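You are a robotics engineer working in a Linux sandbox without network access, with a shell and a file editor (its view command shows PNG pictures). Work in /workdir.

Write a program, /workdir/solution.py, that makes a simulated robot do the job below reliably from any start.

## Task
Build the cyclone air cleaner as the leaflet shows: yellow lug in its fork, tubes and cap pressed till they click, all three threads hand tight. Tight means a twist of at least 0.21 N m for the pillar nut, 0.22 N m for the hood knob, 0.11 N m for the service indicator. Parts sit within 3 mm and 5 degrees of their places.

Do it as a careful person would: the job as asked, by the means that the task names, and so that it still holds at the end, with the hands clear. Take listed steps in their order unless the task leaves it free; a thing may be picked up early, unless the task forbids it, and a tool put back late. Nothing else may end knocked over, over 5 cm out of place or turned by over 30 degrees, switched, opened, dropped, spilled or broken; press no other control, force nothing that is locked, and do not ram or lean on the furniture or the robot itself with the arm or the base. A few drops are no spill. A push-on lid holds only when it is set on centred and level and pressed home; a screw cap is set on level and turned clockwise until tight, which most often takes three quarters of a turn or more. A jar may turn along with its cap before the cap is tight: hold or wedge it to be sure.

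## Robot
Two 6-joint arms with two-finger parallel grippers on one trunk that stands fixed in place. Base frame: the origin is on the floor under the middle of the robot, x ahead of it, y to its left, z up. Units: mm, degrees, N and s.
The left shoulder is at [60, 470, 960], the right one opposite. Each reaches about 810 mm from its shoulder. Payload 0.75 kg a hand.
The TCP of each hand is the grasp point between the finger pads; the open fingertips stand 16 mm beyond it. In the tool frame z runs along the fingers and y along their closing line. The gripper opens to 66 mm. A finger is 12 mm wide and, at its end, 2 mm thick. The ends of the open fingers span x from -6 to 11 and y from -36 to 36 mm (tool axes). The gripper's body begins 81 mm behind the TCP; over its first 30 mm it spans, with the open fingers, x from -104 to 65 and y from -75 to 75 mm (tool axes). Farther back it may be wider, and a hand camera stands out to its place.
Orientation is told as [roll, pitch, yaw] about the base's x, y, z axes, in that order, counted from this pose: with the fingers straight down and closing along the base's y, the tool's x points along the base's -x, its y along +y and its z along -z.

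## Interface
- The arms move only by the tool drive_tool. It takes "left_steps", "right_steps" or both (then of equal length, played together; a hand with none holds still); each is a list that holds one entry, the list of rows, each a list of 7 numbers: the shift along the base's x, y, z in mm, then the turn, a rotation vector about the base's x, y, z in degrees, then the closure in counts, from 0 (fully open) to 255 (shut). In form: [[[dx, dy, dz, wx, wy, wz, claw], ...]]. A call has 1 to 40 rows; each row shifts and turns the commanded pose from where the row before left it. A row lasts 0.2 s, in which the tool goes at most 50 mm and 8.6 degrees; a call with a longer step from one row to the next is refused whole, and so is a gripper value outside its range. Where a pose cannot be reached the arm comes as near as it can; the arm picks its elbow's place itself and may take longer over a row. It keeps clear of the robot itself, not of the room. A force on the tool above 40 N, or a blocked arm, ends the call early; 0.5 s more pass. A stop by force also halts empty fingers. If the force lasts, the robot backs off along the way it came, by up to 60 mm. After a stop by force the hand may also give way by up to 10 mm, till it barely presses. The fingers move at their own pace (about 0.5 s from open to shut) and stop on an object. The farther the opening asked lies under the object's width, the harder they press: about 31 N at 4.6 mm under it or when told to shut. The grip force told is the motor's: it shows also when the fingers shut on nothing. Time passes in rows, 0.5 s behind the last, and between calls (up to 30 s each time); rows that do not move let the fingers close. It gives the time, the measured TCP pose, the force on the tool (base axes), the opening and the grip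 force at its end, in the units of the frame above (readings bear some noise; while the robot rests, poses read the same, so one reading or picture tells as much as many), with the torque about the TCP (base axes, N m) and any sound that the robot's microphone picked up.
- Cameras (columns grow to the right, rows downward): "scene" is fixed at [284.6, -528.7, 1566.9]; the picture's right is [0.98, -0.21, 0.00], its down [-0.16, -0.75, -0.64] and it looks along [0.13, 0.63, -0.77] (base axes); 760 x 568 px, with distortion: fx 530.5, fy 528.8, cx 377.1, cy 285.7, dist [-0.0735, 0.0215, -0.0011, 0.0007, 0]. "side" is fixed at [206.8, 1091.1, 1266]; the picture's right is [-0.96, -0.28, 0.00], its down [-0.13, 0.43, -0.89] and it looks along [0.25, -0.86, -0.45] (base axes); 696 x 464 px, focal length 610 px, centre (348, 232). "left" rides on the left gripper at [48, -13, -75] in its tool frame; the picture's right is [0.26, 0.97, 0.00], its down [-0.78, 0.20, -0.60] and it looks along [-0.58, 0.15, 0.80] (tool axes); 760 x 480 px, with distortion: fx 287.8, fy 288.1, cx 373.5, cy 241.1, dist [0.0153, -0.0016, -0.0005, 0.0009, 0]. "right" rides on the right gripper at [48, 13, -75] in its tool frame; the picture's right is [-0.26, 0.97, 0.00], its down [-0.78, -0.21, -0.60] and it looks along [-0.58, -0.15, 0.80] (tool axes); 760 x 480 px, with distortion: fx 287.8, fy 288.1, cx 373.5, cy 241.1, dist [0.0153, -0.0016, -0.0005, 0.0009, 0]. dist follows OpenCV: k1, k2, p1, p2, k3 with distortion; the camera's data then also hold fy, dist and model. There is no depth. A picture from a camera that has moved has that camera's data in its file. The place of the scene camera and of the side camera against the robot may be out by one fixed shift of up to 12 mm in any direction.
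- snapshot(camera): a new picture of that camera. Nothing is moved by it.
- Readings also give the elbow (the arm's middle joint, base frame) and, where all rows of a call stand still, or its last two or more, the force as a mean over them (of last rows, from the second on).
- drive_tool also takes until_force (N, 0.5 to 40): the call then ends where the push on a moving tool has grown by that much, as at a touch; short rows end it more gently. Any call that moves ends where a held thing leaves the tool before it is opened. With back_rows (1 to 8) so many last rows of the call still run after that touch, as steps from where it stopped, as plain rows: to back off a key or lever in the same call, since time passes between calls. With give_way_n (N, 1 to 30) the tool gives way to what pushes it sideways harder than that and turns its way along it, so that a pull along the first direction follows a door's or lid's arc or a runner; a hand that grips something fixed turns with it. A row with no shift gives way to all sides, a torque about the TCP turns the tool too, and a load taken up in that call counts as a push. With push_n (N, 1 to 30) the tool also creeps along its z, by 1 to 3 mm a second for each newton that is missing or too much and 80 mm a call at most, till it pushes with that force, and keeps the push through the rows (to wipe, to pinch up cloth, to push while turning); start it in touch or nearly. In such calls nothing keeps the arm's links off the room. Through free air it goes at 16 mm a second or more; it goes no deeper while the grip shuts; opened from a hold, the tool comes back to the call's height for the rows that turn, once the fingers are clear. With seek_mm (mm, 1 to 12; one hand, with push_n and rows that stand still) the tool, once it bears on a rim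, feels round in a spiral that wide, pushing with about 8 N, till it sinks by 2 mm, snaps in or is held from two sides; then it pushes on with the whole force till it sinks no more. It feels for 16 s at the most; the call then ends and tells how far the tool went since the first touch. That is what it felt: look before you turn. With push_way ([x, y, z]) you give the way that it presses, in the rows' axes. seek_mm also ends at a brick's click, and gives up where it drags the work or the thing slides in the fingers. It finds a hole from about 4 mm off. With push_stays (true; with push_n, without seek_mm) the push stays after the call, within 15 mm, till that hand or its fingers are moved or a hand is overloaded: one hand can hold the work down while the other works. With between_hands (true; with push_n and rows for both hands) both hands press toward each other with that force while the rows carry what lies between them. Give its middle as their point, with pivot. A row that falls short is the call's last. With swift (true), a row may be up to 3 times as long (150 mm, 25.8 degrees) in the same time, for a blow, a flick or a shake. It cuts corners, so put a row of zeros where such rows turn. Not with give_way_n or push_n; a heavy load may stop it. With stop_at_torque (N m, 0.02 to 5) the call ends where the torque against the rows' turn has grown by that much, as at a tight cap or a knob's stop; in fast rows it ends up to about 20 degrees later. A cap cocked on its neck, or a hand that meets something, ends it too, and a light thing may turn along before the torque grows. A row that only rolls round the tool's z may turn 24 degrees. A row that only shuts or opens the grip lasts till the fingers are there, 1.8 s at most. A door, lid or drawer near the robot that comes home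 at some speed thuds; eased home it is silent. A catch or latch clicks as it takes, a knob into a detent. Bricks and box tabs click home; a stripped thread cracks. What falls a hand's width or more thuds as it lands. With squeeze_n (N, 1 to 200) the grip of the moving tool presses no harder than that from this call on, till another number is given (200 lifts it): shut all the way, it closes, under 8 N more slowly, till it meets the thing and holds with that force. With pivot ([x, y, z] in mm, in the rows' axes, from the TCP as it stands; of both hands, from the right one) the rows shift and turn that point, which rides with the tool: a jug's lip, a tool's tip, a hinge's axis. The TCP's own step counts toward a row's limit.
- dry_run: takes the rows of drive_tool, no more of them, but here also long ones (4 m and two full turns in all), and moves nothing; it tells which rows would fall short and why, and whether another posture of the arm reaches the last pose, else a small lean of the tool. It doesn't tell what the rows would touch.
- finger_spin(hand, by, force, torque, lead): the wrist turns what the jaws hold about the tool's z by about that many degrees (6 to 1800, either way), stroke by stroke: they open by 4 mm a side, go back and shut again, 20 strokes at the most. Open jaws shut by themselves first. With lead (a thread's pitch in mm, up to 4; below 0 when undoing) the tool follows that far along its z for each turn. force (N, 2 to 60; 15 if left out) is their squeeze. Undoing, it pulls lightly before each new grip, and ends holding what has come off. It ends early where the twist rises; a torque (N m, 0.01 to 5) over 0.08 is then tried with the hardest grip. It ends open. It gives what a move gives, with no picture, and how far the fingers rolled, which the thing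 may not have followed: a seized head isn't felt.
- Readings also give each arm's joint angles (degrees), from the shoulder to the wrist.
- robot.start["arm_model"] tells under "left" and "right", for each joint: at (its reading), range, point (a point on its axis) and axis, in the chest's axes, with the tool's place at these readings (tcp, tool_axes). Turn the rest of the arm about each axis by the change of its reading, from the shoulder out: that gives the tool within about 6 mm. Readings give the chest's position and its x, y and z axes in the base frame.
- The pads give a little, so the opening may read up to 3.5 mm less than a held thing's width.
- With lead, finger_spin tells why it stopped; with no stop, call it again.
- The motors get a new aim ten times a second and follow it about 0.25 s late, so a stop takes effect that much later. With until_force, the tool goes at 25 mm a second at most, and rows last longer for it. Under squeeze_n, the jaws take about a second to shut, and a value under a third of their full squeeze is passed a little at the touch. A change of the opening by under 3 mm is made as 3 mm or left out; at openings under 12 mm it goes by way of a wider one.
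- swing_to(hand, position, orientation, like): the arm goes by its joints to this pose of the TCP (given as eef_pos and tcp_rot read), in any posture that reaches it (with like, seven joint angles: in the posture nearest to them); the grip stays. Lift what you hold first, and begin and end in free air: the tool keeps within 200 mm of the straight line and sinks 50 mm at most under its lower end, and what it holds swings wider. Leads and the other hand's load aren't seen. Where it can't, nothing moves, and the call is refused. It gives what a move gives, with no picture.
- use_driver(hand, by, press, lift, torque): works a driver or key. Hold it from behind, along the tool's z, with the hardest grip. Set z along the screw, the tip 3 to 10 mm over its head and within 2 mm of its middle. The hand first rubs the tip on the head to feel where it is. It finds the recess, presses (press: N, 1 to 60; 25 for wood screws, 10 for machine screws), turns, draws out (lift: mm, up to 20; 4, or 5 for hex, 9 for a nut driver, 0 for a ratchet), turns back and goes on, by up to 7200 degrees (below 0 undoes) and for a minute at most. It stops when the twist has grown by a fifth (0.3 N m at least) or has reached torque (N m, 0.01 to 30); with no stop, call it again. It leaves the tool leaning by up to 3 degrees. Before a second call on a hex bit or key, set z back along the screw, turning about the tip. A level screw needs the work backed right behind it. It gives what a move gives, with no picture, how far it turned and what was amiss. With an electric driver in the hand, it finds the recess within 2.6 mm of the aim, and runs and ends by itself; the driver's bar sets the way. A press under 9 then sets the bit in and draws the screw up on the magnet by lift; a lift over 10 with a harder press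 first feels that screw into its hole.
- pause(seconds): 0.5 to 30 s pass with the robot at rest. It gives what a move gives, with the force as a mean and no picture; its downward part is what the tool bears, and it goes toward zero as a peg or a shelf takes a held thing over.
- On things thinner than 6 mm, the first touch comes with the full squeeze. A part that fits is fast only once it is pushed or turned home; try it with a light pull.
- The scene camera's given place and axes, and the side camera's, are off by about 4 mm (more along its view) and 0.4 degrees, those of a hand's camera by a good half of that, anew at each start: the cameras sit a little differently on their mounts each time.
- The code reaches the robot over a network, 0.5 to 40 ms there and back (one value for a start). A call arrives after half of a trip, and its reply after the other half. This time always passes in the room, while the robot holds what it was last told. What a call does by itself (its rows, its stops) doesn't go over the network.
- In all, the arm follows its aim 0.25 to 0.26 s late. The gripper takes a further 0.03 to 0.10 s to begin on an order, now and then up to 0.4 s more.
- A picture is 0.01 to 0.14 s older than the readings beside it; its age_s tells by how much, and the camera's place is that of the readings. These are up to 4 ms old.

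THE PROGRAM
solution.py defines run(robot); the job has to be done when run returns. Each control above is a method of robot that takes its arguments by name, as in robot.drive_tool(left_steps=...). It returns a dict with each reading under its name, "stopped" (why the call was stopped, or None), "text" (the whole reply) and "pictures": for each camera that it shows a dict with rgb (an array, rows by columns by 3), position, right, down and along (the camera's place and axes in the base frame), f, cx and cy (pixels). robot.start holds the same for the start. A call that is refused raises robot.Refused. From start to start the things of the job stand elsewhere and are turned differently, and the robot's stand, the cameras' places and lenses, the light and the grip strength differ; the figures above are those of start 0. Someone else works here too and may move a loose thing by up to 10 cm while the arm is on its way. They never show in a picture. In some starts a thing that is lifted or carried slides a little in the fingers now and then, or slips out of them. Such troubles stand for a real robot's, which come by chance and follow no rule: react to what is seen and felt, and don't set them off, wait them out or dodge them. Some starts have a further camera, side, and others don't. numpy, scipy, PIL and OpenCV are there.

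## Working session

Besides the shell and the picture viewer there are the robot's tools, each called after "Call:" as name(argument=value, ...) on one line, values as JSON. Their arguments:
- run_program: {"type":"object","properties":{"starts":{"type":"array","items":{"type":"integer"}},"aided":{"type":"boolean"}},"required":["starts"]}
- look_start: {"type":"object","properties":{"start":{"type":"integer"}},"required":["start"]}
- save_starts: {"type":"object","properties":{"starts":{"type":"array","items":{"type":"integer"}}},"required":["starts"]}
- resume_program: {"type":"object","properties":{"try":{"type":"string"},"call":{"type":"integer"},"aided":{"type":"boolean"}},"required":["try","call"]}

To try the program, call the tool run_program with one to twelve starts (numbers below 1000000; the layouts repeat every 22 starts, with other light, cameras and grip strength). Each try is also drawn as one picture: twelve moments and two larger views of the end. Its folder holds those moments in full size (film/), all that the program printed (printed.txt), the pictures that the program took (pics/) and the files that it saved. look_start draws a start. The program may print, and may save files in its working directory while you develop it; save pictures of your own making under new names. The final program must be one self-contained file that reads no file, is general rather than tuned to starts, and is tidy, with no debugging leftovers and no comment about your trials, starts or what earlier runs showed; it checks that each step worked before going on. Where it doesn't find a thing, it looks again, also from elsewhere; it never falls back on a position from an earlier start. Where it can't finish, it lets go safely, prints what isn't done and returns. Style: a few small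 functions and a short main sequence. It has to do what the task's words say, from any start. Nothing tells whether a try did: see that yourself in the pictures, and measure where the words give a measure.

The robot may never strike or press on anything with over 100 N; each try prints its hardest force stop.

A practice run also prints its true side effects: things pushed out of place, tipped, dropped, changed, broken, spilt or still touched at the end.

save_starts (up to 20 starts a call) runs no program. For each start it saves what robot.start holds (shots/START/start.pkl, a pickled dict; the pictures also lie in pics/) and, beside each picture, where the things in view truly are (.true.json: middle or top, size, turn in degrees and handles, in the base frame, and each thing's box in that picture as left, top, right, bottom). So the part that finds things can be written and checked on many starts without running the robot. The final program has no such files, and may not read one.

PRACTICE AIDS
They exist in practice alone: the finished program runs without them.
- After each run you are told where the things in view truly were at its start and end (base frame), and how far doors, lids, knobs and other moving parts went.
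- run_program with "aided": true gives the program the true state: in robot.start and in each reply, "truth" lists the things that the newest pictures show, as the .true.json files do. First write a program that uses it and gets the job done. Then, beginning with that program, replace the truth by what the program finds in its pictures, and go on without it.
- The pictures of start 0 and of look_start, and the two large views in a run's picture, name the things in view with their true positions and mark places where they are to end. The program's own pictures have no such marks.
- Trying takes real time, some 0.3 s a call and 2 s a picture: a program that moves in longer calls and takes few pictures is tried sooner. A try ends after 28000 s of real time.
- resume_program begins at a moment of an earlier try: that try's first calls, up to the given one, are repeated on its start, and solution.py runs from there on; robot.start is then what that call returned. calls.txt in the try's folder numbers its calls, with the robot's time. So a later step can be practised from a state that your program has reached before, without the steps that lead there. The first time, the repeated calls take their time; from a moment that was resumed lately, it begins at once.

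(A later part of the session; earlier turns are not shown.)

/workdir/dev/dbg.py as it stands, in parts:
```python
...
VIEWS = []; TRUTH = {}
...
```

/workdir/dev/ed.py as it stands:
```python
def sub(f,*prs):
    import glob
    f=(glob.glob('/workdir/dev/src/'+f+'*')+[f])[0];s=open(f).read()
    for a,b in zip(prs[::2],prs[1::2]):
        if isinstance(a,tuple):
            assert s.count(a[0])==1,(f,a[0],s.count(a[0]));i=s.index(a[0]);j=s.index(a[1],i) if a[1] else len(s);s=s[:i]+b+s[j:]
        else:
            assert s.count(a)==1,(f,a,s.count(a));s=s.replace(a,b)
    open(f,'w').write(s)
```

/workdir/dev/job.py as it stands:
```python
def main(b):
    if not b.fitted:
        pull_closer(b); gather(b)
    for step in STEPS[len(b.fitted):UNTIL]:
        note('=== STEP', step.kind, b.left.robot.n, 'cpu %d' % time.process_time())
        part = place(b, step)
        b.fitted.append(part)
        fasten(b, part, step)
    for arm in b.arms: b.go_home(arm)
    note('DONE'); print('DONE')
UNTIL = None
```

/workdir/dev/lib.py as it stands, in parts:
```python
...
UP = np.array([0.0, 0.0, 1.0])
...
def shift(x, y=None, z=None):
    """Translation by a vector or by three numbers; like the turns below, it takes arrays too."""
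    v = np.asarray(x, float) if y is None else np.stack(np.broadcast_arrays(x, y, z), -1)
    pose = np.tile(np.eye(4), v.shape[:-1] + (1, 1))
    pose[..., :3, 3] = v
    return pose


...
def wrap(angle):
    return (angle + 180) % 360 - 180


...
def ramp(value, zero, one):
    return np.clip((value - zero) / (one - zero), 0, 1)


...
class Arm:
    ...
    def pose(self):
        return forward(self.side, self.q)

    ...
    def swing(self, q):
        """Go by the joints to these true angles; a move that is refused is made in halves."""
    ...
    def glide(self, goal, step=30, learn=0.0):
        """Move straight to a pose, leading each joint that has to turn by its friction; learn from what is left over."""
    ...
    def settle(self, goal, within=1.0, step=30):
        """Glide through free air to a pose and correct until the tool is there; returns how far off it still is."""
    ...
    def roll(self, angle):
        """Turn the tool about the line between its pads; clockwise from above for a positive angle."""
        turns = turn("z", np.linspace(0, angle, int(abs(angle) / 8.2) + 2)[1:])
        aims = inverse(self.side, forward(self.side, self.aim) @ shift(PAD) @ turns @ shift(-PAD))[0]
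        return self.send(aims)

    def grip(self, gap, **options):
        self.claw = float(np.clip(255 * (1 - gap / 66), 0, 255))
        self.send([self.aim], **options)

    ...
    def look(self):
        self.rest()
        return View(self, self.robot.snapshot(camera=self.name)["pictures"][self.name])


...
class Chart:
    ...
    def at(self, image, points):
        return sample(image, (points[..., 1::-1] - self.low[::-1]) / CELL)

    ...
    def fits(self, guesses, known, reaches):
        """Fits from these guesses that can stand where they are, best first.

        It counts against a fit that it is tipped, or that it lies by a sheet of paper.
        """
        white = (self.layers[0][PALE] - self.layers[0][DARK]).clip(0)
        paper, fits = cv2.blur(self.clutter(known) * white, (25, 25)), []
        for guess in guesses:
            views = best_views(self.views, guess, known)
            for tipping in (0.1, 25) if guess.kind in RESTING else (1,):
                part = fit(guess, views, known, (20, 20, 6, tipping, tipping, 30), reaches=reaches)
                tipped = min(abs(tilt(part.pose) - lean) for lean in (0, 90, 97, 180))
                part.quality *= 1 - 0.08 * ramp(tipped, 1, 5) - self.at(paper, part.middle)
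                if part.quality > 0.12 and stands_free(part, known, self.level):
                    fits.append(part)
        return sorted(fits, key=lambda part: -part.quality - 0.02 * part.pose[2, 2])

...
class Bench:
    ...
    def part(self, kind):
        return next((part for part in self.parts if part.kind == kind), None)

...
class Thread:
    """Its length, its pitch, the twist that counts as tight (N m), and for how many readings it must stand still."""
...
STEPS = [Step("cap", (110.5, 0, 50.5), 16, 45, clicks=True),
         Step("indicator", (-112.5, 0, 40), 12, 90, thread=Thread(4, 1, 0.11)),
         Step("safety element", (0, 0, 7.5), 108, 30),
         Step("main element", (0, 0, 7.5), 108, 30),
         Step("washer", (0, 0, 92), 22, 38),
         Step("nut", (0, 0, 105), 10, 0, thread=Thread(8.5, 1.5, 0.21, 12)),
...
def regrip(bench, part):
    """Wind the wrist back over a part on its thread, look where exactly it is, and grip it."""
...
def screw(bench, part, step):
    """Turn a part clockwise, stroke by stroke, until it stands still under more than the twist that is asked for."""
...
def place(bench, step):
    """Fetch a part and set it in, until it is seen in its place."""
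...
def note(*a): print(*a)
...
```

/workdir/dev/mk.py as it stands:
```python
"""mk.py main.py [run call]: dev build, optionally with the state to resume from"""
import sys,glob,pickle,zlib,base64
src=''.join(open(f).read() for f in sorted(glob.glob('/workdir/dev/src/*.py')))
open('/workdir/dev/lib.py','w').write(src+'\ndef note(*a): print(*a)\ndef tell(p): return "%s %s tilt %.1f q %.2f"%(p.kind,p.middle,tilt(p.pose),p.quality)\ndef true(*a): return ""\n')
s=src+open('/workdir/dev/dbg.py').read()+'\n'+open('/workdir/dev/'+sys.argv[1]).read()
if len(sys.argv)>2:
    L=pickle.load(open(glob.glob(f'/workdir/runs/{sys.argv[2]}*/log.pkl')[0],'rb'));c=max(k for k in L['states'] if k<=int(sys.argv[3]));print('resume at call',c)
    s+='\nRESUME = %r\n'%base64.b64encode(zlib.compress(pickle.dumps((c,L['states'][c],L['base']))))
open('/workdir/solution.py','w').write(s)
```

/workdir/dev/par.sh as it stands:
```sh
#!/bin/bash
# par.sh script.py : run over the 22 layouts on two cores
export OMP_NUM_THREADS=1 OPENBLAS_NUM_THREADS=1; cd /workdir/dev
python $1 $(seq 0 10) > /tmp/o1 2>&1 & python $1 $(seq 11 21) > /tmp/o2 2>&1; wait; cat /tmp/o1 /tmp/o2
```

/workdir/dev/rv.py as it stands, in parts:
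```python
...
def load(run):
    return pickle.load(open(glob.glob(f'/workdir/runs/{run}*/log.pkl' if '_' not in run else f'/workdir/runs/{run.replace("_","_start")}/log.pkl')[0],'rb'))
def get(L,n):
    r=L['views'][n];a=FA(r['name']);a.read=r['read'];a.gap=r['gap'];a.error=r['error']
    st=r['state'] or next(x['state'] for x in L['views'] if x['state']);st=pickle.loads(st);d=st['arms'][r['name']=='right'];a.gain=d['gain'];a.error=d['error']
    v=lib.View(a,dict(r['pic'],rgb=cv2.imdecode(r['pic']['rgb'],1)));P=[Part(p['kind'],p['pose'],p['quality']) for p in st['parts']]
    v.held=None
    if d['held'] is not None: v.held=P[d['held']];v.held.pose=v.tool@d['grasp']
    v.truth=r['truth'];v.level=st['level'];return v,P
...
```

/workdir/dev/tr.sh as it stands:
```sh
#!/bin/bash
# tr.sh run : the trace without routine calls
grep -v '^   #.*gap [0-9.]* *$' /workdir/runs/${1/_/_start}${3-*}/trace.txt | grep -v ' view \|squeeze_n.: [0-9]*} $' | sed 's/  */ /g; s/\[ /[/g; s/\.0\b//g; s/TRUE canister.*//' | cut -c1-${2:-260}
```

View /workdir/v/a.png

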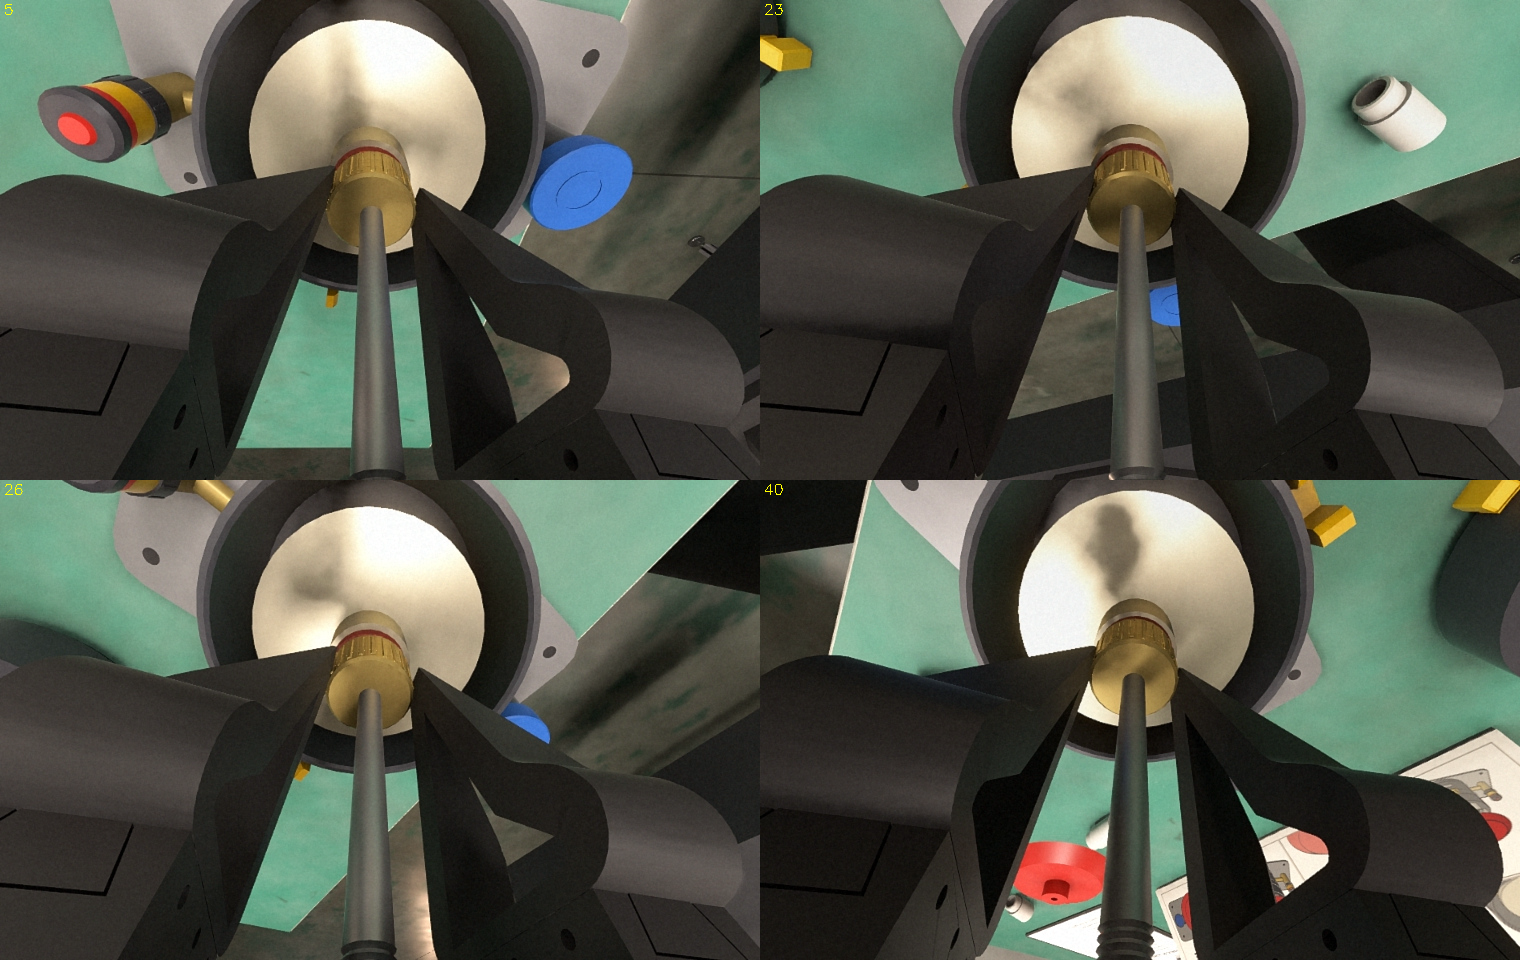

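```bash
cd /workdir/dev; cat /tmp/o1 /tmp/o2; cat > x_nut.py <<'E'
def steps(b, angle, n, until=9):
    arm = b.left; out = []; high = 0
    for _ in range(n):
        arm.roll(angle); arm.look()
        T = {x['name']: x for x in VIEWS[-1]['truth']}
        out.append('%d,%dN@%d' % (100 * arm.twist, arm.force[2], wrap(T['pillar nut']['yaw'] - T['cleaner canister']['yaw'] - 127 - 150) + 150))
        high += arm.twist > 0.2
        if high >= until: break
    note('steps', angle, *out, 'gap', arm.gap, arm.force, 'z %.1f' % (arm.pose[2, 3] - b.level), T['pillar nut']['foot_top_z'], T['pillar nut']['centre'], arm.heard)
def main(b):
    arm = b.left; part = b.part('nut')
    regrip(b, part); arm.grip(45); arm.glide(shift(4 * UP) @ arm.pose); arm.roll(270); goal = arm.pose; goal[2, 3] = b.level + 125.3
    arm.settle(goal, 0.6); arm.grip(0, squeeze_n=200)
    steps(b, 5, 6, 2)
    steps(b, -1.5, 8)
    steps(b, -24, 11)
    arm.swing(arm.q)
    steps(b, 8, 34, 4)
    steps(b, -2, 6)
    steps(b, -6, 6)
    steps(b, 6, 12, 4)
E
python mk.py x_nut.py 035_start2 925
```

```text
search rack
search main element
0 103s lev 737.3 rms 0.9  rac 0 can 54 hea 59 mai 28 hoo 69 saf 49 cap 60 nut 49 ind 54 was 52 kno 65 tub 43 17 lug 6.6
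search rack
search main element
search nut
search washer
search tube
1 104s lev 738.5 rms 1.2  rac 0 can 51 hea 61 mai 18 hoo 72 saf 53 cap 71 nut 22 ERR219 ind 40 was 24 ERR284 kno 56 tub 29 ERR63 17 lug 6.4
search rack
search main element
search washer
2 109s lev 740.4 rms 0.8  rac 0 can 57 hea 58 mai 24 hoo 70 saf 49 cap 46 nut 39 ind 45 was 18 ERR297 kno 42 tub 32 ERR51 17 lug 7.6
search rack
search main element
search indicator
search tube
3 104s lev 738.1 rms 1.5  rac 0 can 56 hea 52 mai 28 hoo 67 saf 53 cap 71 nut 37 ind 15 ERR450 was 58 kno 50 tub 23 ERR401 17 lug 1.2
search rack
search main element
search washer
search tube
4 112s lev 740.9 rms 1.1  rac 0 can 58 hea 59 mai 25 hoo 70 saf 49 cap 61 nut 33 ind 52 was 22 ERR304 kno 48 tub 28 ERR125 17 lug 3.0
search rack
search main element
search nut
search tube
search tube
5 107s lev 740.5 rms 1.6  rac 0 can 49 hea 50 mai 15 hoo 70 saf 50 cap 72 nut 28 ind 48 was 37 ERR309 kno 57 tub 12 ERR233 17 lug 4.9
search rack
search main element
search nut
search washer
search tube
6 103s lev 741.1 rms 1.1  rac 0 can 54 hea 59 mai 24 hoo 70 saf 52 cap 50 nut 21 ERR206 ind 48 was 29 ERR283 kno 53 tub 27 17 lug 3.0
search rack
search main element
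search washer
7 115s lev 741.9 rms 1.7  rac 0 can 54 hea 50 mai 23 hoo 71 saf 45 cap 70 nut 48 ind 50 was 0 ERR314 kno 40 tub 36 17 lug 2.4
search rack
search main element
search washer
search tube
search tube
8 115s lev 743.5 rms 5.6  rac 0 can 49 hea 54 mai 24 hoo 70 saf 46 cap 54 nut 37 ERR3 ind 44 ERR3 was 14 ERR294 kno 63 tub 16 ERR204 17 lug 4.6
search rack
search main element
search washer
search tube
search tube
11 103s lev 741.2 rms 4.4  rac 0 can 52 hea 60 mai 17 hoo 70 saf 48 cap 62 nut 32 ind 61 was 0 ERR335 kno 52 tub 16 ERR482 17 lug 3.2
search rack
search main element
search nut
12 106s lev 738.5 rms 1.0  rac 0 can 59 hea 55 mai 22 hoo 69 saf 57 cap 59 nut 21 ERR322 ind 59 was 35 ERR279 kno 55 tub 35 17 lug 4.9
search rack
search main element
search washer
13 105s lev 741.2 rms 1.4  rac 0 can 55 hea 58 mai 23 hoo 76 saf 51 cap 62 nut 38 ind 60 was 19 ERR283 kno 46 tub 40 17 lug 5.6
search rack
search main element
14 105s lev 740.6 rms 1.2  rac 12 can 49 hea 53 mai 18 hoo 71 saf 52 cap 60 nut 52 ind 51 was 48 kno 73 tub 38 17 lug 0.5
search rack
search main element
search washer
15 109s lev 738.0 rms 1.0  rac 0 can 59 hea 60 mai 20 hoo 76 saf 48 cap 54 nut 47 ind 56 was 23 ERR270 kno 71 tub 34 ERR68 17 lug 2.2
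search rack
search main element
search cap
16 107s lev 735.3 rms 1.3  rac 0 can 57 hea 57 mai 22 hoo 71 saf 48 cap 0 ERR265 nut 45 ind 59 was 60 kno 57 tub 45 17 lug 5.6
search rack
search main element
search washer
17 107s lev 740.4 rms 1.3  rac 0 can 55 hea 62 mai 24 hoo 68 saf 45 cap 35 nut 30 ind 60 was 25 ERR309 kno 57 tub 33 17 lug 3.7
search rack
search main element
search washer
search tube
18 111s lev 737.3 rms 1.0  rac 0 can 59 hea 58 mai 19 hoo 78 saf 44 cap 62 nut 43 ind 56 was 16 ERR157 kno 69 tub 29 ERR142 17 lug 6.4
search rack
search main element
search washer
search knob
search tube
19 97s lev 739.7 rms 1.2  rac 0 can 48 hea 55 mai 24 hoo 77 saf 45 cap 62 nut 34 ind 63 was 0 ERR354 kno 23 ERR546 tub 21 ERR118 17 lug 4.7
resume at call 922
```

Call:
resume_program(try="035_start2", call=922, aided=true)

```text
start 2: the program ran to its end; ended at 1269 s after 202 calls; force stops 0; side effects: cy pillar is still touched; picture: runs/038_start2/film.png
truly, at the start (base frame, mm): cleaner canister middle [577.0, 213.0, 794.0], turned 169.0 degrees; safety element middle [336.0, 285.0, 769.0], turned 165.0 degrees; main element middle [412.0, 495.0, 782.0], turned -103.0 degrees; sealing washer middle [383.0, -150.0, 768.0], turned -90.0 degrees; cyclone head middle [614.0, 479.0, 786.0], turned -64.0 degrees; rain hood middle [615.0, -65.0, 758.0], turned -90.0 degrees; pillar nut middle [331.0, -132.0, 750.0], turned -142.0 degrees; hood knob middle [505.0, -313.0, 758.0], turned -3.0 degrees; service indicator middle [382.0, -38.0, 773.0], turned -66.0 degrees; transit cap middle [535.0, -337.0, 747.0], turned -175.0 degrees; swirl tube middle [479.0, 63.0, 752.0], turned 59.0 degrees; swirl tube middle [326.0, -21.0, 752.0],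 turned 44.0 degrees; swirl tube middle [617.0, -187.0, 752.0], turned -119.0 degrees; swirl tube middle [591.0, 76.0, 752.0], turned -2.0 degrees; swirl tube middle [312.0, -245.0, 752.0], turned 138.0 degrees; swirl tube middle [382.0, 144.0, 753.0], turned 107.0 degrees
truly, at the end (base frame, mm): cleaner canister middle [451.0, 290.0, 794.0], turned 173.0 degrees; main element middle [452.0, 286.0, 790.0], turned -141.0 degrees; sealing washer middle [452.0, 287.0, 834.0], turned 103.0 degrees; cyclone head middle [614.0, 479.0, 786.0], turned -64.0 degrees; rain hood middle [615.0, -65.0, 758.0], turned -90.0 degrees; pillar nut middle [451.0, 287.0, 890.0], turned 81.0 degrees; hood knob middle [512.0, -317.0, 751.0], turned -8.0 degrees; service indicator middle [563.0, 272.0, 799.0], turned -20.0 degrees; transit cap middle [342.0, 301.0, 798.0], turned -44.0 degrees; swirl tube middle [479.0, 63.0, 752.0], turned 59.0 degrees; swirl tube middle [326.0, -21.0, 752.0], turned 44.0 degrees; swirl tube middle [617.0, -187.0, 752.0], turned -119.0 degrees; swirl tube middle [591.0, 76.0, 752.0], turned -2.0 degrees; swirl tube middle [312.0, -245.0, 752.0], turned 138.0 degrees; swirl tube middle [382.0, 144.0, 753.0], turned 107.0 degrees; leaflet middle [845.0, 203.0, 873.0], turned -89.0 degrees
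```

```bash
cd /workdir/dev; ./tr.sh 038_2 700
```

```text
 follow nut q 0.38 [-0. -0.4 -0. ]
steps 5 25,5N@0 41,7N@0 gap 29.3 [-1.9 2.7 7.7] z 124 [836, 943] [439, 293, 890] 
steps -1.5 26,3N@0 3,7N@0 -6,7N@0 -14,6N@0 -13,6N@1 -3,10N@2 -12,4N@2 -14,5N@2 gap 28.9 [-2.1 4.3 5.8] z 123.9 [836, 943] [439, 293, 890] 
steps -24 -3,8N@27 -5,6N@51 -6,7N@75 -9,4N@99 -5,4N@123 -9,7N@143 -9,3N@165 -10,7N@189 -9,3N@214 -2,2N@238 -2,1N@262 gap 28.9 [8.6 -3.5 1.9] z 125.1 [837, 944] [446, 289, 891] 
steps 8 3,-2N@255 2,1N@247 -1,-3N@238 0,-2N@230 -1,-2N@222 2,-3N@214 6,-1N@206 3,-1N@199 6,1N@191 8,0N@183 12,-1N@175 23,-2N@168 6,0N@164 31,0N@159 43,0N@158 14,0N@150 33,1N@145 gap 29.4 [-7.7 3.6 1.2] z 124.7 [837, 944] [449, 288, 890] 
steps -2 3,0N@145 -8,0N@145 -9,-2N@145 -6,-2N@145 -13,-1N@145 -16,-1N@145 gap 28.9 [-6.1 3.2 -1.1] z 124.9 [837, 944] [450, 288, 890] 
steps -6 -26,0N@147 -40,0N@150 -10,1N@156 -3,3N@162 -10,2N@167 -6,0N@174 gap 28.9 [-2.4 0.7 0.7] z 125 [837, 944] [451, 287, 890] 
steps 6 8,0N@169 6,0N@166 21,0N@164 28,0N@160 38,-1N@158 8,1N@154 9,0N@148 13,3N@143 45,0N@141 gap 29.4 [-4.3 2. 0.5] z 125 [837, 944] [451, 287, 890] 
```

```bash
cd /workdir/dev; pkill -f t_find.py; export OMP_NUM_THREADS=1 OPENBLAS_NUM_THREADS=1; cat > e1.py <<'E'
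from ed import *
sub('55','''                part.quality *= 1 - 0.08 * ramp(tipped, 1, 5) - self.at(paper, part.middle)
''','''                part.quality *= 1 - 0.08 * ramp(tipped, 1, 5) - self.at(paper, part.middle) * (part.kind == "tube")
''','or that it lies by a sheet of paper','and against a tube that it lies by a sheet of paper')
E
python e1.py; python mk.py job.py; nohup ./par.sh t_find.py > /tmp/find.out 2>&1 &
cd /workdir/dev; cat > t_q.py <<'E'
from rv import *
for run in sys.argv[2:]:
  L=load(run);out=[];N=sys.argv[1]
  for r in L['views']:
    T={x['name']:x for x in r['truth'] or []};n=T.get(N);c=T.get('cleaner canister');w=T.get('sealing washer')
    if n and c and norm(np.subtract(n['centre'],c['centre'])[:2])<(125 if 'ind' in N else 15): out.append('%d:z%d y%d c%d w%s'%(r['call'],n['foot_top_z'][0],lib.wrap(n['yaw']-c['yaw']),c['yaw'],w and int(lib.wrap(w['yaw']-c['yaw']))))
  print(run,' | '.join(out[:22]))
E
python t_q.py "pillar nut" 035_0 035_1 035_2; python t_q.py "hood knob" 035_1;  python t_q.py "service indicator" 035_0 035_1 035_2 035_8 | cut -c1-330
```

```text
035_0 513:z887 y-93 c51 w17 | 527:z844 y29 c51 w17 | 530:z844 y29 c51 w17 | 536:z844 y29 c51 w17 | 555:z843 y75 c51 w17 | 577:z842 y124 c51 w17 | 596:z840 y173 c51 w16 | 619:z839 y-137 c51 w16 | 643:z838 y-86 c51 w16 | 669:z837 y-38 c51 w16 | 688:z837 y-123 c50 w17 | 709:z837 y131 c50 w17 | 725:z837 y119 c49 w17 | 742:z837 y66 c49 w17 | 759:z837 y65 c49 w17 | 771:z837 y65 c48 w17 | 787:z837 y65 c46 w17 | 803:z837 y65 c46 w17 | 841:z837 y65 c46 w16 | 856:z837 y65 c46 w16 | 870:z837 y65 c46 w17 | 886:z837 y65 c46 w17
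035_1 488:z886 y112 c-94 w-33 | 501:z844 y-129 c-94 w-33 | 504:z844 y-129 c-94 w-33 | 510:z844 y-129 c-94 w-33 | 529:z843 y-80 c-94 w-33 | 548:z842 y-30 c-94 w-33 | 567:z840 y19 c-94 w-33 | 586:z839 y68 c-94 w-33 | 606:z838 y116 c-94 w-33 | 626:z837 y166 c-94 w-33 | 650:z837 y-95 c-94 w-33 | 660:z837 y-95 c-94 w-33 | 671:z837 y-95 c-94 w-33 | 685:z837 y-95 c-94 w-34 | 694:z837 y-95 c-94 w-34 | 714:z837 y-95 c-94 w-34 | 745:z837 y-95 c-94 w-34 | 748:z837 y-95 c-94 w-34 | 751:z837 y-95 c-94 w-34 | 761:z837 y-95 c-94 w-34 | 782:z837 y-95 c-94 w-34 | 786:z837 y-95 c-94 w-34
035_2 638:z886 y-48 c175 w-69 | 651:z844 y67 c175 w-69 | 654:z844 y67 c175 w-69 | 660:z844 y67 c175 w-69 | 679:z843 y128 c175 w-69 | 698:z842 y178 c175 w-69 | 717:z841 y-135 c175 w-69 | 738:z839 y-86 c175 w-70 | 757:z838 y-38 c175 w-70 | 782:z837 y53 c175 w-69 | 807:z837 y109 c175 w-70 | 819:z837 y100 c175 w-70 | 834:z837 y100 c175 w-70 | 849:z837 y100 c175 w-70 | 861:z837 y100 c175 w-70 | 874:z837 y101 c175 w-70 | 887:z837 y101 c174 w-70 | 899:z837 y101 c174 w-70 | 911:z837 y115 c174 w-70 | 925:z837 y99 c174 w-70 | 941:z837 y99 c174 w-70 | 978:z837 y99 c174 w-70
035_1 1164:z972 y20 c-94 w-33 | 1179:z938 y139 c-94 w-33 | 1182:z938 y139 c-94 w-33 | 1187:z938 y139 c-94 w-33 | 1207:z937 y-172 c-94 w-33 | 1226:z936 y-123 c-94 w-33 | 1245:z935 y-74 c-93 w-34 | 1264:z934 y-23 c-93 w-33 | 1283:z933 y24 c-92 w-33 | 1302:z932 y75 c-91 w-34
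035_0 206:z821 y-171 c53 w-134 | 211:z791 y-171 c53 w-134 | 223:z778 y-169 c53 w-134 | 226:z778 y-169 c53 w-134 | 231:z778 y-169 c53 w-134 | 250:z777 y-120 c53 w-134 | 269:z776 y-71 c53 w-134 | 288:z776 y-24 c53 w-134 | 305:z775 y-169 c51 w-132 | 314:z775 y-169 c51 w-132 | 351:z775 y-169 c51 w-132 | 355:z775 y-169 c51 w-132 | 35
035_1 186:z817 y171 c-92 w25 | 193:z784 y172 c-92 w25 | 203:z778 y175 c-92 w25 | 206:z778 y175 c-92 w25 | 211:z778 y175 c-92 w25 | 230:z777 y-137 c-92 w25 | 249:z776 y-88 c-92 w25 | 268:z776 y-40 c-92 w25 | 284:z775 y175 c-94 w27 | 287:z775 y175 c-94 w27 | 290:z775 y175 c-94 w27 | 293:z775 y175 c-94 w27 | 296:z775 y175 c-94 w27 
035_2 186:z807 y167 c174 w96 | 197:z778 y167 c174 w96 | 200:z778 y167 c174 w96 | 205:z778 y167 c174 w96 | 224:z777 y-144 c174 w96 | 243:z776 y-94 c174 w96 | 262:z776 y-47 c175 w95 | 279:z775 y167 c175 w95 | 289:z775 y167 c175 w95 | 325:z775 y167 c175 w95 | 329:z775 y167 c175 w95 | 332:z775 y167 c175 w95 | 343:z775 y167 c175 w95 
035_8 171:z821 y147 c-76 w-9 | 181:z778 y148 c-76 w-9 | 184:z778 y148 c-76 w-9 | 189:z778 y148 c-76 w-9 | 209:z777 y-165 c-76 w-9 | 228:z776 y-116 c-76 w-9 | 247:z776 y-68 c-76 w-9 | 264:z775 y148 c-75 w-10 | 274:z775 y148 c-75 w-10 | 295:z775 y148 c-75 w-10 | 303:z775 y148 c-75 w-10 | 309:z775 y148 c-75 w-10 | 331:z775 y148 c-7
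```

```bash
cd /workdir/dev; ls ../runs/035_start1; tail -3 ../runs/035_start1/calls.txt | cut -c1-200; grep -n "#130[0-9]\|#131[0-9]" ../runs/035_start1/trace.txt | cut -c1-150; cat > x_knob.py <<'E'
def steps(b, angle, n, until=9):
    arm = b.left; out = []; high = 0
    for _ in range(n):
        arm.roll(angle); arm.look()
        T = {x['name']: x for x in VIEWS[-1]['truth']}; c = T.get('cleaner canister') or T['cyclone head']
        out.append('%d,%dN@%d/%d' % (100 * arm.twist, arm.force[2], wrap(T['hood knob']['yaw'] - c['yaw'] - 20), wrap(T['rain hood']['yaw'] - c['yaw'])))
        high += arm.twist > 0.45
        if high >= until: break
    note('steps', angle, *out, 'gap', arm.gap, arm.force, 'z %.1f' % (arm.pose[2, 3] - b.level), c['yaw'], [(k[-4:], T[k]['foot_top_z']) for k in ('hood knob', 'rain hood', 'cyclone head', 'pillar nut') if k in T], arm.heard)
def main(b):
    arm = b.left; part = b.part('knob')
    regrip(b, part); arm.grip(50); arm.roll(100); arm.grip(0, squeeze_n=200)
    steps(b, -5, 14)
    steps(b, 6, 36, 3)
    steps(b, -4, 16)
    steps(b, 6, 20, 3)
E
python mk.py x_knob.py 035_start1 1301
```

```text
calls.txt
film
film.png
log.pkl
pics
printed.txt
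solution.py
texts.txt
trace.txt
1309 1603.7 s drive_tool
1310 1605.3 s swing_to
1311 1606.1 s swing_to
1453:   #1300 1592s swing l p [491.4 345.3 959.5] F [ 0. -0. -0.] Mz -0.01 gap 51.0  
1454:   #1302 view 135
1456:   #1303 1594s drive l 3 [-2.7  3.2 -3.6] p [490.1 346.5 954. ] F [ 3. -1.  0.] Mz 0.0 gap 51.0  
1457:   #1304 1596s drive l 1 [0. 0. 0.] p [489.7 347.  954. ] F [ 4. -2.  0.] Mz 0.08 gap 33.3 {'squeeze_n': 200} 
1458:   #1305 1597s drive l 3 [1.3 0.8 0.1] p [490.5 348.5 953.9] F [ 1. -2. -0.] Mz 0.76 gap 34.2  
1459:   #1306 1598s drive l 3 [1.5 0.2 0.1] p [491.3 352.9 954.4] F [ 2.  1. -1.] Mz 0.08 gap 33.6  
1460:   #1307 1599s drive l 3 [ 1.4 -0.4  0.1] p [491.8 353.7 954.4] F [-1.  2. -1.] Mz 0.67 gap 33.9  
1461:   #1308 1600s drive l 3 [ 1.2 -0.9  0. ] p [491.9 352.7 954.1] F [-4.  1. -3.] Mz 0.62 gap 33.9  
1463:   #1309 1601s drive l 1 [0. 0. 0.] p [494.1 350.1 957.4] F [-3.  1. -4.] Mz 0.02 gap 51.0  
1464:   #1310 1603s drive l 4 [-1.4  2.7 59. ] p [ 494.   349.7 1007.7] F [ 0. -1. -1.] Mz -0.01 gap 51.0  
1465:   #1311 1604s drive l 1 [0. 0. 0.] p [ 493.9  349.8 1008.5] F [ 1. -0. -1.] Mz -0.01 gap 66.0  
1466:   #1312 1605s swing l p [ 272.4  526.1 1082.9] F [2. 1. 1.] Mz -0.01 gap 66.0  
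1467:   #1313 1606s swing r p [ 271.9 -509.7 1081.6] F [ 0.  0. -1.] Mz 0.05 gap 65.7  
resume at call 1299
```

Call:
resume_program(try="035_start1", call=1299, aided=true)

```text
start 1: the program ran to its end; ended at 1701 s after 171 calls; force stops 0; side effects: cy knob is still touched; picture: runs/039_start1/film.png
truly, at the start (base frame, mm): cleaner canister middle [533.0, 202.0, 794.0], turned -91.0 degrees; safety element middle [373.0, 519.0, 769.0], turned -161.0 degrees; main element middle [372.0, 235.0, 782.0], turned 96.0 degrees; sealing washer middle [423.0, -190.0, 760.0], turned -67.0 degrees; cyclone head middle [639.0, 549.0, 786.0], turned -129.0 degrees; rain hood middle [615.0, -65.0, 758.0], turned -90.0 degrees; pillar nut middle [419.0, 118.0, 752.0], turned -92.0 degrees; hood knob middle [522.0, -271.0, 751.0], turned 170.0 degrees; service indicator middle [319.0, 38.0, 754.0], turned 4.0 degrees; transit cap middle [641.0, -218.0, 747.0], turned -35.0 degrees; swirl tube middle [322.0, -82.0, 752.0], turned -177.0 degrees; swirl tube middle [501.0, -37.0, 753.0], turned 158.0 degrees; swirl tube middle [320.0, -10.0, 752.0], turned -135.0 degrees; swirl tube middle [645.0, 92.0, 753.0], turned -59.0 degrees; swirl tube middle [432.0, -297.0, 753.0], turned 130.0 degrees; swirl tube middle [333.0, -274.0, 753.0], turned 75.0 degrees
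truly, at the end (base frame, mm): cleaner canister middle [489.0, 345.0, 794.0], turned -92.0 degrees; safety element middle [492.0, 345.0, 777.0], turned 158.0 degrees; main element middle [493.0, 345.0, 790.0], turned 124.0 degrees; sealing washer middle [492.0, 345.0, 834.0], turned -125.0 degrees; cyclone head middle [487.0, 345.0, 864.0], turned -92.0 degrees; rain hood middle [493.0, 344.0, 914.0], turned -81.0 degrees; pillar nut middle [492.0, 345.0, 890.0], turned 174.0 degrees; hood knob middle [492.0, 345.0, 943.0], turned -23.0 degrees; service indicator middle [496.0, 458.0, 799.0], turned 82.0 degrees; transit cap middle [488.0, 235.0, 798.0], turned -29.0 degrees; swirl tube middle [532.0, 320.0, 877.0], turned 82.0 degrees; swirl tube middle [533.0, 367.0, 877.0], turned 92.0 degrees; swirl tube middle [491.0, 298.0, 877.0], turned -99.0 degrees; swirl tube middle [493.0, 391.0, 878.0], turned 122.0 degrees; swirl tube middle [451.0, 322.0, 877.0], turned -154.0 degrees; swirl tube middle [452.0, 369.0, 877.0], turned -151.0 degrees
```

```bash
cd /workdir/dev; ./tr.sh 039_1 800; cat /tmp/find.out
```

```text
 follow knob q 0.52 [-1.5 0.9 0. ]
steps -5 -28,0N@56/11 -39,0N@58/11 -24,0N@63/11 -18,2N@69/11 -5,3N@75/11 -5,4N@80/11 -6,3N@85/11 -8,3N@89/11 -5,3N@95/11 -7,2N@100/11 -8,2N@105/11 -8,3N@110/11 -7,3N@115/11 -2,4N@120/11 gap 34.5 [0.7 -0.7 4. ] z 218.7 -92 [('knob', [932, 954]), ('hood', [896, 932]), ('head', [818, 910]), (' nut', [837, 944])] 
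steps 6 2,0N@115/11 5,0N@109/11 7,0N@103/11 4,0N@96/11 0,0N@91/11 1,0N@85/11 5,0N@79/11 8,0N@73/11 19,0N@68/11 27,0N@62/11 36,0N@57/11 48,0N@53/11 61,0N@50/11 54,0N@48/11 gap 34.8 [-1.9 -0.5 -0. ] z 219 -92 [('knob', [932, 954]), ('hood', [896, 932]), ('head', [818, 910]), (' nut', [837, 944])] 
steps -4 2,0N@48/11 -21,0N@48/11 -28,0N@48/11 -46,0N@48/11 -56,0N@49/11 -43,1N@54/11 -35,0N@59/11 -27,0N@63/11 -21,2N@68/11 -13,5N@72/11 -9,5N@76/11 -8,2N@80/11 -9,2N@84/11 -8,5N@88/11 -7,5N@92/11 -10,3N@97/11 gap 34.5 [-4.2 0.8 3. ] z 219 -92 [('knob', [932, 954]), ('hood', [896, 932]), ('head', [818, 910]), (' nut', [837, 944])] 
steps 6 2,0N@91/11 -1,0N@86/11 3,0N@80/11 7,0N@74/11 15,0N@69/11 24,0N@63/11 31,0N@59/11 46,0N@55/11 51,0N@51/11 65,0N@49/11 gap 34.5 [-1.6 -0.6 0. ] z 219.2 -92 [('knob', [932, 954]), ('hood', [896, 932]), ('head', [818, 910]), (' nut', [837, 944])] 
0 106s lev 737.7 rms 0.9  rac 73 can 56 hea 59 mai 56 hoo 69 saf 49 cap 60 nut 48 ind 57 was 61 kno 65 tub 43 17 lug 6.6
1 110s lev 738.8 rms 1.1  rac 60 can 54 hea 61 mai 50 hoo 72 saf 53 cap 71 nut 40 ind 41 was 71 kno 57 tub 33 17 lug 6.4
2 124s lev 740.3 rms 0.8  rac 65 can 59 hea 58 mai 56 hoo 70 saf 50 cap 49 nut 44 ind 56 was 65 kno 50 tub 39 17 lug 7.7
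3 115s lev 738.1 rms 1.2  rac 67 can 57 hea 52 mai 59 hoo 67 saf 54 cap 71 nut 40 ind 50 was 58 kno 50 tub 34 17 lug 1.3
4 101s lev 740.4 rms 1.2  rac 71 can 60 hea 59 mai 50 hoo 70 saf 49 cap 60 nut 34 ind 55 was 68 kno 49 tub 38 17 lug 3.0
search tube
5 107s lev 740.9 rms 1.5  rac 60 can 51 hea 50 mai 48 hoo 70 saf 50 cap 73 nut 38 ind 49 was 60 kno 58 tub 29 17 lug 5.0
6 111s lev 741.3 rms 1.3  rac 56 can 57 hea 59 mai 58 hoo 69 saf 52 cap 50 nut 39 ind 51 was 57 kno 54 tub 39 17 lug 3.0
7 105s lev 742.5 rms 1.7  rac 60 can 54 hea 50 mai 52 hoo 71 saf 45 cap 70 nut 49 ind 51 was 70 kno 54 tub 36 17 lug 2.4
8 117s lev 743.0 rms 1.1  rac 72 can 51 hea 54 mai 50 hoo 70 saf 47 cap 56 nut 40 ind 48 was 76 kno 64 tub 40 17 lug 4.7
9 107s lev 740.3 rms 1.3  rac 62 can 53 hea 56 mai 45 hoo 68 saf 46 cap 59 nut 36 ind 48 was 60 kno 54 tub 31 ERR3 17 lug 4.4
search tube
10 100s lev 741.4 rms 1.2  rac 68 can 55 hea 56 mai 51 hoo 67 saf 46 cap 68 nut 43 ind 52 was 72 kno 61 tub 24 ERR63 17 lug 4.5
search nut
11 102s lev 741.4 rms 1.4  rac 66 can 53 hea 60 mai 54 hoo 71 saf 49 cap 62 nut 24 ERR418 ind 61 was 60 kno 52 tub 41 17 lug 3.2
12 104s lev 739.0 rms 1.0  rac 73 can 61 hea 55 mai 55 hoo 69 saf 57 cap 60 nut 34 ind 57 was 67 kno 57 tub 37 17 lug 4.9
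13 121s lev 741.5 rms 1.4  rac 73 can 56 hea 58 mai 50 hoo 77 saf 51 cap 62 nut 38 ind 60 was 67 kno 47 tub 41 17 lug 5.6
14 110s lev 740.6 rms 1.2  rac 59 can 53 hea 53 mai 57 hoo 72 saf 52 cap 60 nut 52 ind 51 was 48 kno 73 tub 38 17 lug 0.5
15 107s lev 738.3 rms 1.0  rac 76 can 61 hea 60 mai 55 hoo 76 saf 48 cap 55 nut 47 ind 58 was 75 kno 71 tub 42 17 lug 2.1
16 106s lev 736.0 rms 1.3  rac 62 can 58 hea 57 mai 53 hoo 71 saf 49 cap 67 nut 45 ind 60 was 71 kno 62 tub 45 17 lug 5.6
17 114s lev 740.3 rms 1.3  rac 67 can 59 hea 62 mai 55 hoo 68 saf 45 cap 36 nut 45 ind 61 was 62 kno 58 tub 41 17 lug 3.7
18 103s lev 738.0 rms 1.0  rac 75 can 60 hea 58 mai 45 hoo 78 saf 44 cap 62 nut 43 ind 63 was 73 kno 68 tub 43 17 lug 6.4
19 102s lev 740.2 rms 1.1  rac 75 can 51 hea 55 mai 54 hoo 77 saf 45 cap 62 nut 42 ind 64 was 67 kno 66 tub 41 17 lug 4.6
20 103s lev 743.5 rms 1.4  rac 64 can 53 hea 53 mai 51 hoo 74 saf 42 cap 61 nut 36 ind 48 was 59 kno 45 tub 35 17 lug 3.7
21 103s lev 739.6 rms 1.0  rac 72 can 47 hea 55 mai 50 hoo 71 saf 48 cap 65 nut 43 ind 54 was 72 kno 66 tub 34 17 lug 1.5
```

```bash
cd /workdir/dev; cat > x_nut.py <<'E'
def steps(b, angle, n, until=9):
    arm = b.left; out = []; high = 0
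    for _ in range(n):
        arm.roll(angle); arm.look()
        T = {x['name']: x for x in VIEWS[-1]['truth']}
        out.append('%d,%dN@%d' % (100 * arm.twist, arm.force[2], wrap(T['pillar nut']['yaw'] - T['cleaner canister']['yaw'] + 95 - 100) + 100))
        high += arm.twist > 0.3
        if high >= until: break
    note('steps', angle, *out, 'gap', arm.gap, arm.force, 'z %.1f' % (arm.pose[2, 3] - b.level), T['pillar nut']['foot_top_z'], T['pillar nut']['centre'], arm.heard)
def main(b):
    arm = b.left; part = b.part('nut')
    regrip(b, part); arm.grip(45); arm.glide(shift(4 * UP) @ arm.pose); arm.roll(120); goal = arm.pose; goal[2, 3] = b.level + 125.3
    arm.settle(goal, 0.6); arm.grip(0, squeeze_n=200)
    steps(b, -4, 12)
    steps(b, -12, 4)
    steps(b, 4, 34, 6)
    steps(b, -4, 8)
E
python mk.py x_nut.py 035_start1 684
```

```text
resume at call 682
```

Call:
resume_program(try="035_start1", call=682, aided=true)

```text
start 1: the program ran to its end; ended at 974 s after 195 calls; force stops 0; side effects: cy pillar is still touched; picture: runs/040_start1/film.png
truly, at the start (base frame, mm): cleaner canister middle [533.0, 202.0, 794.0], turned -91.0 degrees; safety element middle [373.0, 519.0, 769.0], turned -161.0 degrees; main element middle [372.0, 235.0, 782.0], turned 96.0 degrees; sealing washer middle [423.0, -190.0, 760.0], turned -67.0 degrees; cyclone head middle [639.0, 549.0, 786.0], turned -129.0 degrees; rain hood middle [615.0, -65.0, 758.0], turned -90.0 degrees; pillar nut middle [419.0, 118.0, 752.0], turned -92.0 degrees; hood knob middle [522.0, -271.0, 751.0], turned 170.0 degrees; service indicator middle [319.0, 38.0, 754.0], turned 4.0 degrees; transit cap middle [641.0, -218.0, 747.0], turned -35.0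 degrees; swirl tube middle [322.0, -82.0, 752.0], turned -177.0 degrees; swirl tube middle [501.0, -37.0, 753.0], turned 158.0 degrees; swirl tube middle [320.0, -10.0, 752.0], turned -135.0 degrees; swirl tube middle [645.0, 92.0, 753.0], turned -59.0 degrees; swirl tube middle [432.0, -297.0, 753.0], turned 130.0 degrees; swirl tube middle [333.0, -274.0, 753.0], turned 75.0 degrees
truly, at the end (base frame, mm): cleaner canister middle [506.0, 335.0, 794.0], turned -94.0 degrees; safety element middle [509.0, 335.0, 777.0], turned 156.0 degrees; main element middle [510.0, 335.0, 790.0], turned 122.0 degrees; sealing washer middle [510.0, 335.0, 834.0], turned -127.0 degrees; cyclone head middle [639.0, 549.0, 786.0], turned -129.0 degrees; rain hood middle [615.0, -65.0, 758.0], turned -90.0 degrees; pillar nut middle [509.0, 335.0, 890.0], turned -160.0 degrees; hood knob middle [522.0, -271.0, 751.0], turned 170.0 degrees; service indicator middle [516.0, 448.0, 799.0], turned 81.0 degrees; transit cap middle [502.0, 225.0, 798.0], turned -30.0 degrees; swirl tube middle [322.0, -82.0, 752.0], turned -177.0 degrees; swirl tube middle [501.0, -37.0, 753.0], turned 158.0 degrees; swirl tube middle [320.0, -10.0, 752.0], turned -135.0 degrees; swirl tube middle [645.0, 92.0, 753.0], turned -59.0 degrees; swirl tube middle [432.0, -297.0, 753.0], turned 130.0 degrees; swirl tube middle [333.0, -274.0, 753.0], turned 75.0 degrees
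```

```bash
cd /workdir/dev; ./tr.sh 040_1 800
```

```text
 follow nut q 0.26 [-0.7 -0.4 0. ]
steps -4 -8,17N@3 -8,17N@7 -9,18N@11 -9,17N@15 -12,17N@19 -8,16N@22 -11,18N@27 -10,17N@31 -14,19N@34 -12,20N@38 -10,19N@42 -12,21N@46 gap 28.8 [-11.1 3.7 21.2] z 129 [837, 944] [507, 335, 890] 
steps -12 -11,20N@57 -12,20N@69 -11,19N@81 -9,20N@93 gap 28.8 [-6.7 1.8 20.4] z 129.1 [837, 944] [508, 335, 890] 
steps 4 1,20N@90 5,20N@86 1,19N@82 2,18N@78 0,18N@74 2,18N@70 1,17N@66 -5,16N@62 -4,17N@58 -2,18N@54 1,19N@50 -4,16N@46 -2,16N@42 6,16N@38 0,17N@34 2,16N@30 1,17N@26 2,16N@22 0,17N@18 3,17N@14 8,15N@10 5,15N@6 7,15N@2 22,15N@1 28,13N@1 18,13N@1 16,13N@1 32,13N@1 45,12N@1 44,14N@1 28,12N@1 26,12N@1 22,13N@1 35,13N@1 gap 28.8 [-4.1 1. 13.9] z 125.9 [836, 943] [509, 335, 890] 
steps -4 -3,12N@2 -2,12N@6 -6,12N@9 -5,11N@14 -1,13N@17 -1,13N@21 -2,14N@25 -2,14N@29 gap 28.8 [-3.2 0.5 14.3] z 126.1 [836, 943] [509, 335, 890] 
```

```bash
cd /workdir/dev; grep STEP ../runs/035_start1/trace.txt | head -7; cat > x_nut2.py <<'E'
def steps(b, angle, n, until=9):
    arm = b.left; out = []; high = 0
    for _ in range(n):
        arm.roll(angle); arm.look()
        T = {x['name']: x for x in VIEWS[-1]['truth']}
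        out.append('%d,%dN@%d' % (100 * arm.twist, arm.force[2], wrap(T['pillar nut']['yaw'] - T['cleaner canister']['yaw'])))
        high += arm.twist > 0.3
        if high >= until: break
    note('steps', angle, *out, 'gap', arm.gap, arm.force, 'z %.1f' % (arm.pose[2, 3] - b.level), T['pillar nut']['foot_top_z'], T['pillar nut']['centre'], arm.heard)
def main(b):
    arm = b.left; step = STEPS[5]; step.thread = Thread(14, 1.25, 0.21, 5)
    part = place(b, step); b.fitted.append(part); part.pose[2, 3] -= 1
    try: screw(b, part, step)
    except Trouble as e: note(e)
    regrip(b, part); arm.grip(45); arm.glide(shift(2 * UP) @ arm.pose); arm.roll(90); arm.glide(shift(-2 * UP) @ arm.pose); arm.grip(0, squeeze_n=200)
    steps(b, -5, 10)
    steps(b, 5, 14, 3)
E
python mk.py x_nut2.py 035_start1 $(grep "STEP washer" ../runs/035_start1/trace.txt | awk '{print $4+2}')
```

```text
=== STEP cap 101 cpu 99
=== STEP indicator 153 cpu 100
=== STEP safety element 281 cpu 104
=== STEP main element 349 cpu 107
=== STEP washer 402 cpu 108
=== STEP nut 457 cpu 110
=== STEP head 682 cpu 114
resume at call 403
```

Call:
resume_program(try="035_start1", call=403, aided=true)

```text
start 1: the program ran to its end; ended at 808 s after 287 calls; force stops 0; side effects: cy pillar is still touched; picture: runs/041_start1/film.png
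truly, at the start (base frame, mm): cleaner canister middle [533.0, 202.0, 794.0], turned -91.0 degrees; safety element middle [373.0, 519.0, 769.0], turned -161.0 degrees; main element middle [372.0, 235.0, 782.0], turned 96.0 degrees; sealing washer middle [423.0, -190.0, 760.0], turned -67.0 degrees; cyclone head middle [639.0, 549.0, 786.0], turned -129.0 degrees; rain hood middle [615.0, -65.0, 758.0], turned -90.0 degrees; pillar nut middle [419.0, 118.0, 752.0], turned -92.0 degrees; hood knob middle [522.0, -271.0, 751.0], turned 170.0 degrees; service indicator middle [319.0, 38.0, 754.0], turned 4.0 degrees; transit cap middle [641.0, -218.0, 747.0], turned -35.0 degrees; swirl tube middle [322.0, -82.0, 752.0], turned -177.0 degrees; swirl tube middle [501.0, -37.0, 753.0], turned 158.0 degrees; swirl tube middle [320.0, -10.0, 752.0], turned -135.0 degrees; swirl tube middle [645.0, 92.0, 753.0], turned -59.0 degrees; swirl tube middle [432.0, -297.0, 753.0], turned 130.0 degrees; swirl tube middle [333.0, -274.0, 753.0], turned 75.0 degrees
truly, at the end (base frame, mm): cleaner canister middle [505.0, 336.0, 794.0], turned -95.0 degrees; safety element middle [508.0, 336.0, 777.0], turned 155.0 degrees; main element middle [509.0, 336.0, 790.0], turned 121.0 degrees; sealing washer middle [423.0, -190.0, 760.0], turned -67.0 degrees; cyclone head middle [639.0, 549.0, 786.0], turned -129.0 degrees; rain hood middle [615.0, -65.0, 758.0], turned -90.0 degrees; pillar nut middle [508.0, 336.0, 891.0], turned 17.0 degrees; hood knob middle [522.0, -271.0, 751.0], turned 170.0 degrees; service indicator middle [517.0, 449.0, 799.0], turned 79.0 degrees; transit cap middle [498.0, 226.0, 798.0], turned -32.0 degrees; swirl tube middle [322.0, -82.0, 752.0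], turned -177.0 degrees; swirl tube middle [501.0, -37.0, 753.0], turned 158.0 degrees; swirl tube middle [320.0, -10.0, 752.0], turned -135.0 degrees; swirl tube middle [645.0, 92.0, 753.0], turned -59.0 degrees; swirl tube middle [432.0, -297.0, 753.0], turned 130.0 degrees; swirl tube middle [333.0, -274.0, 753.0], turned 75.0 degrees
```

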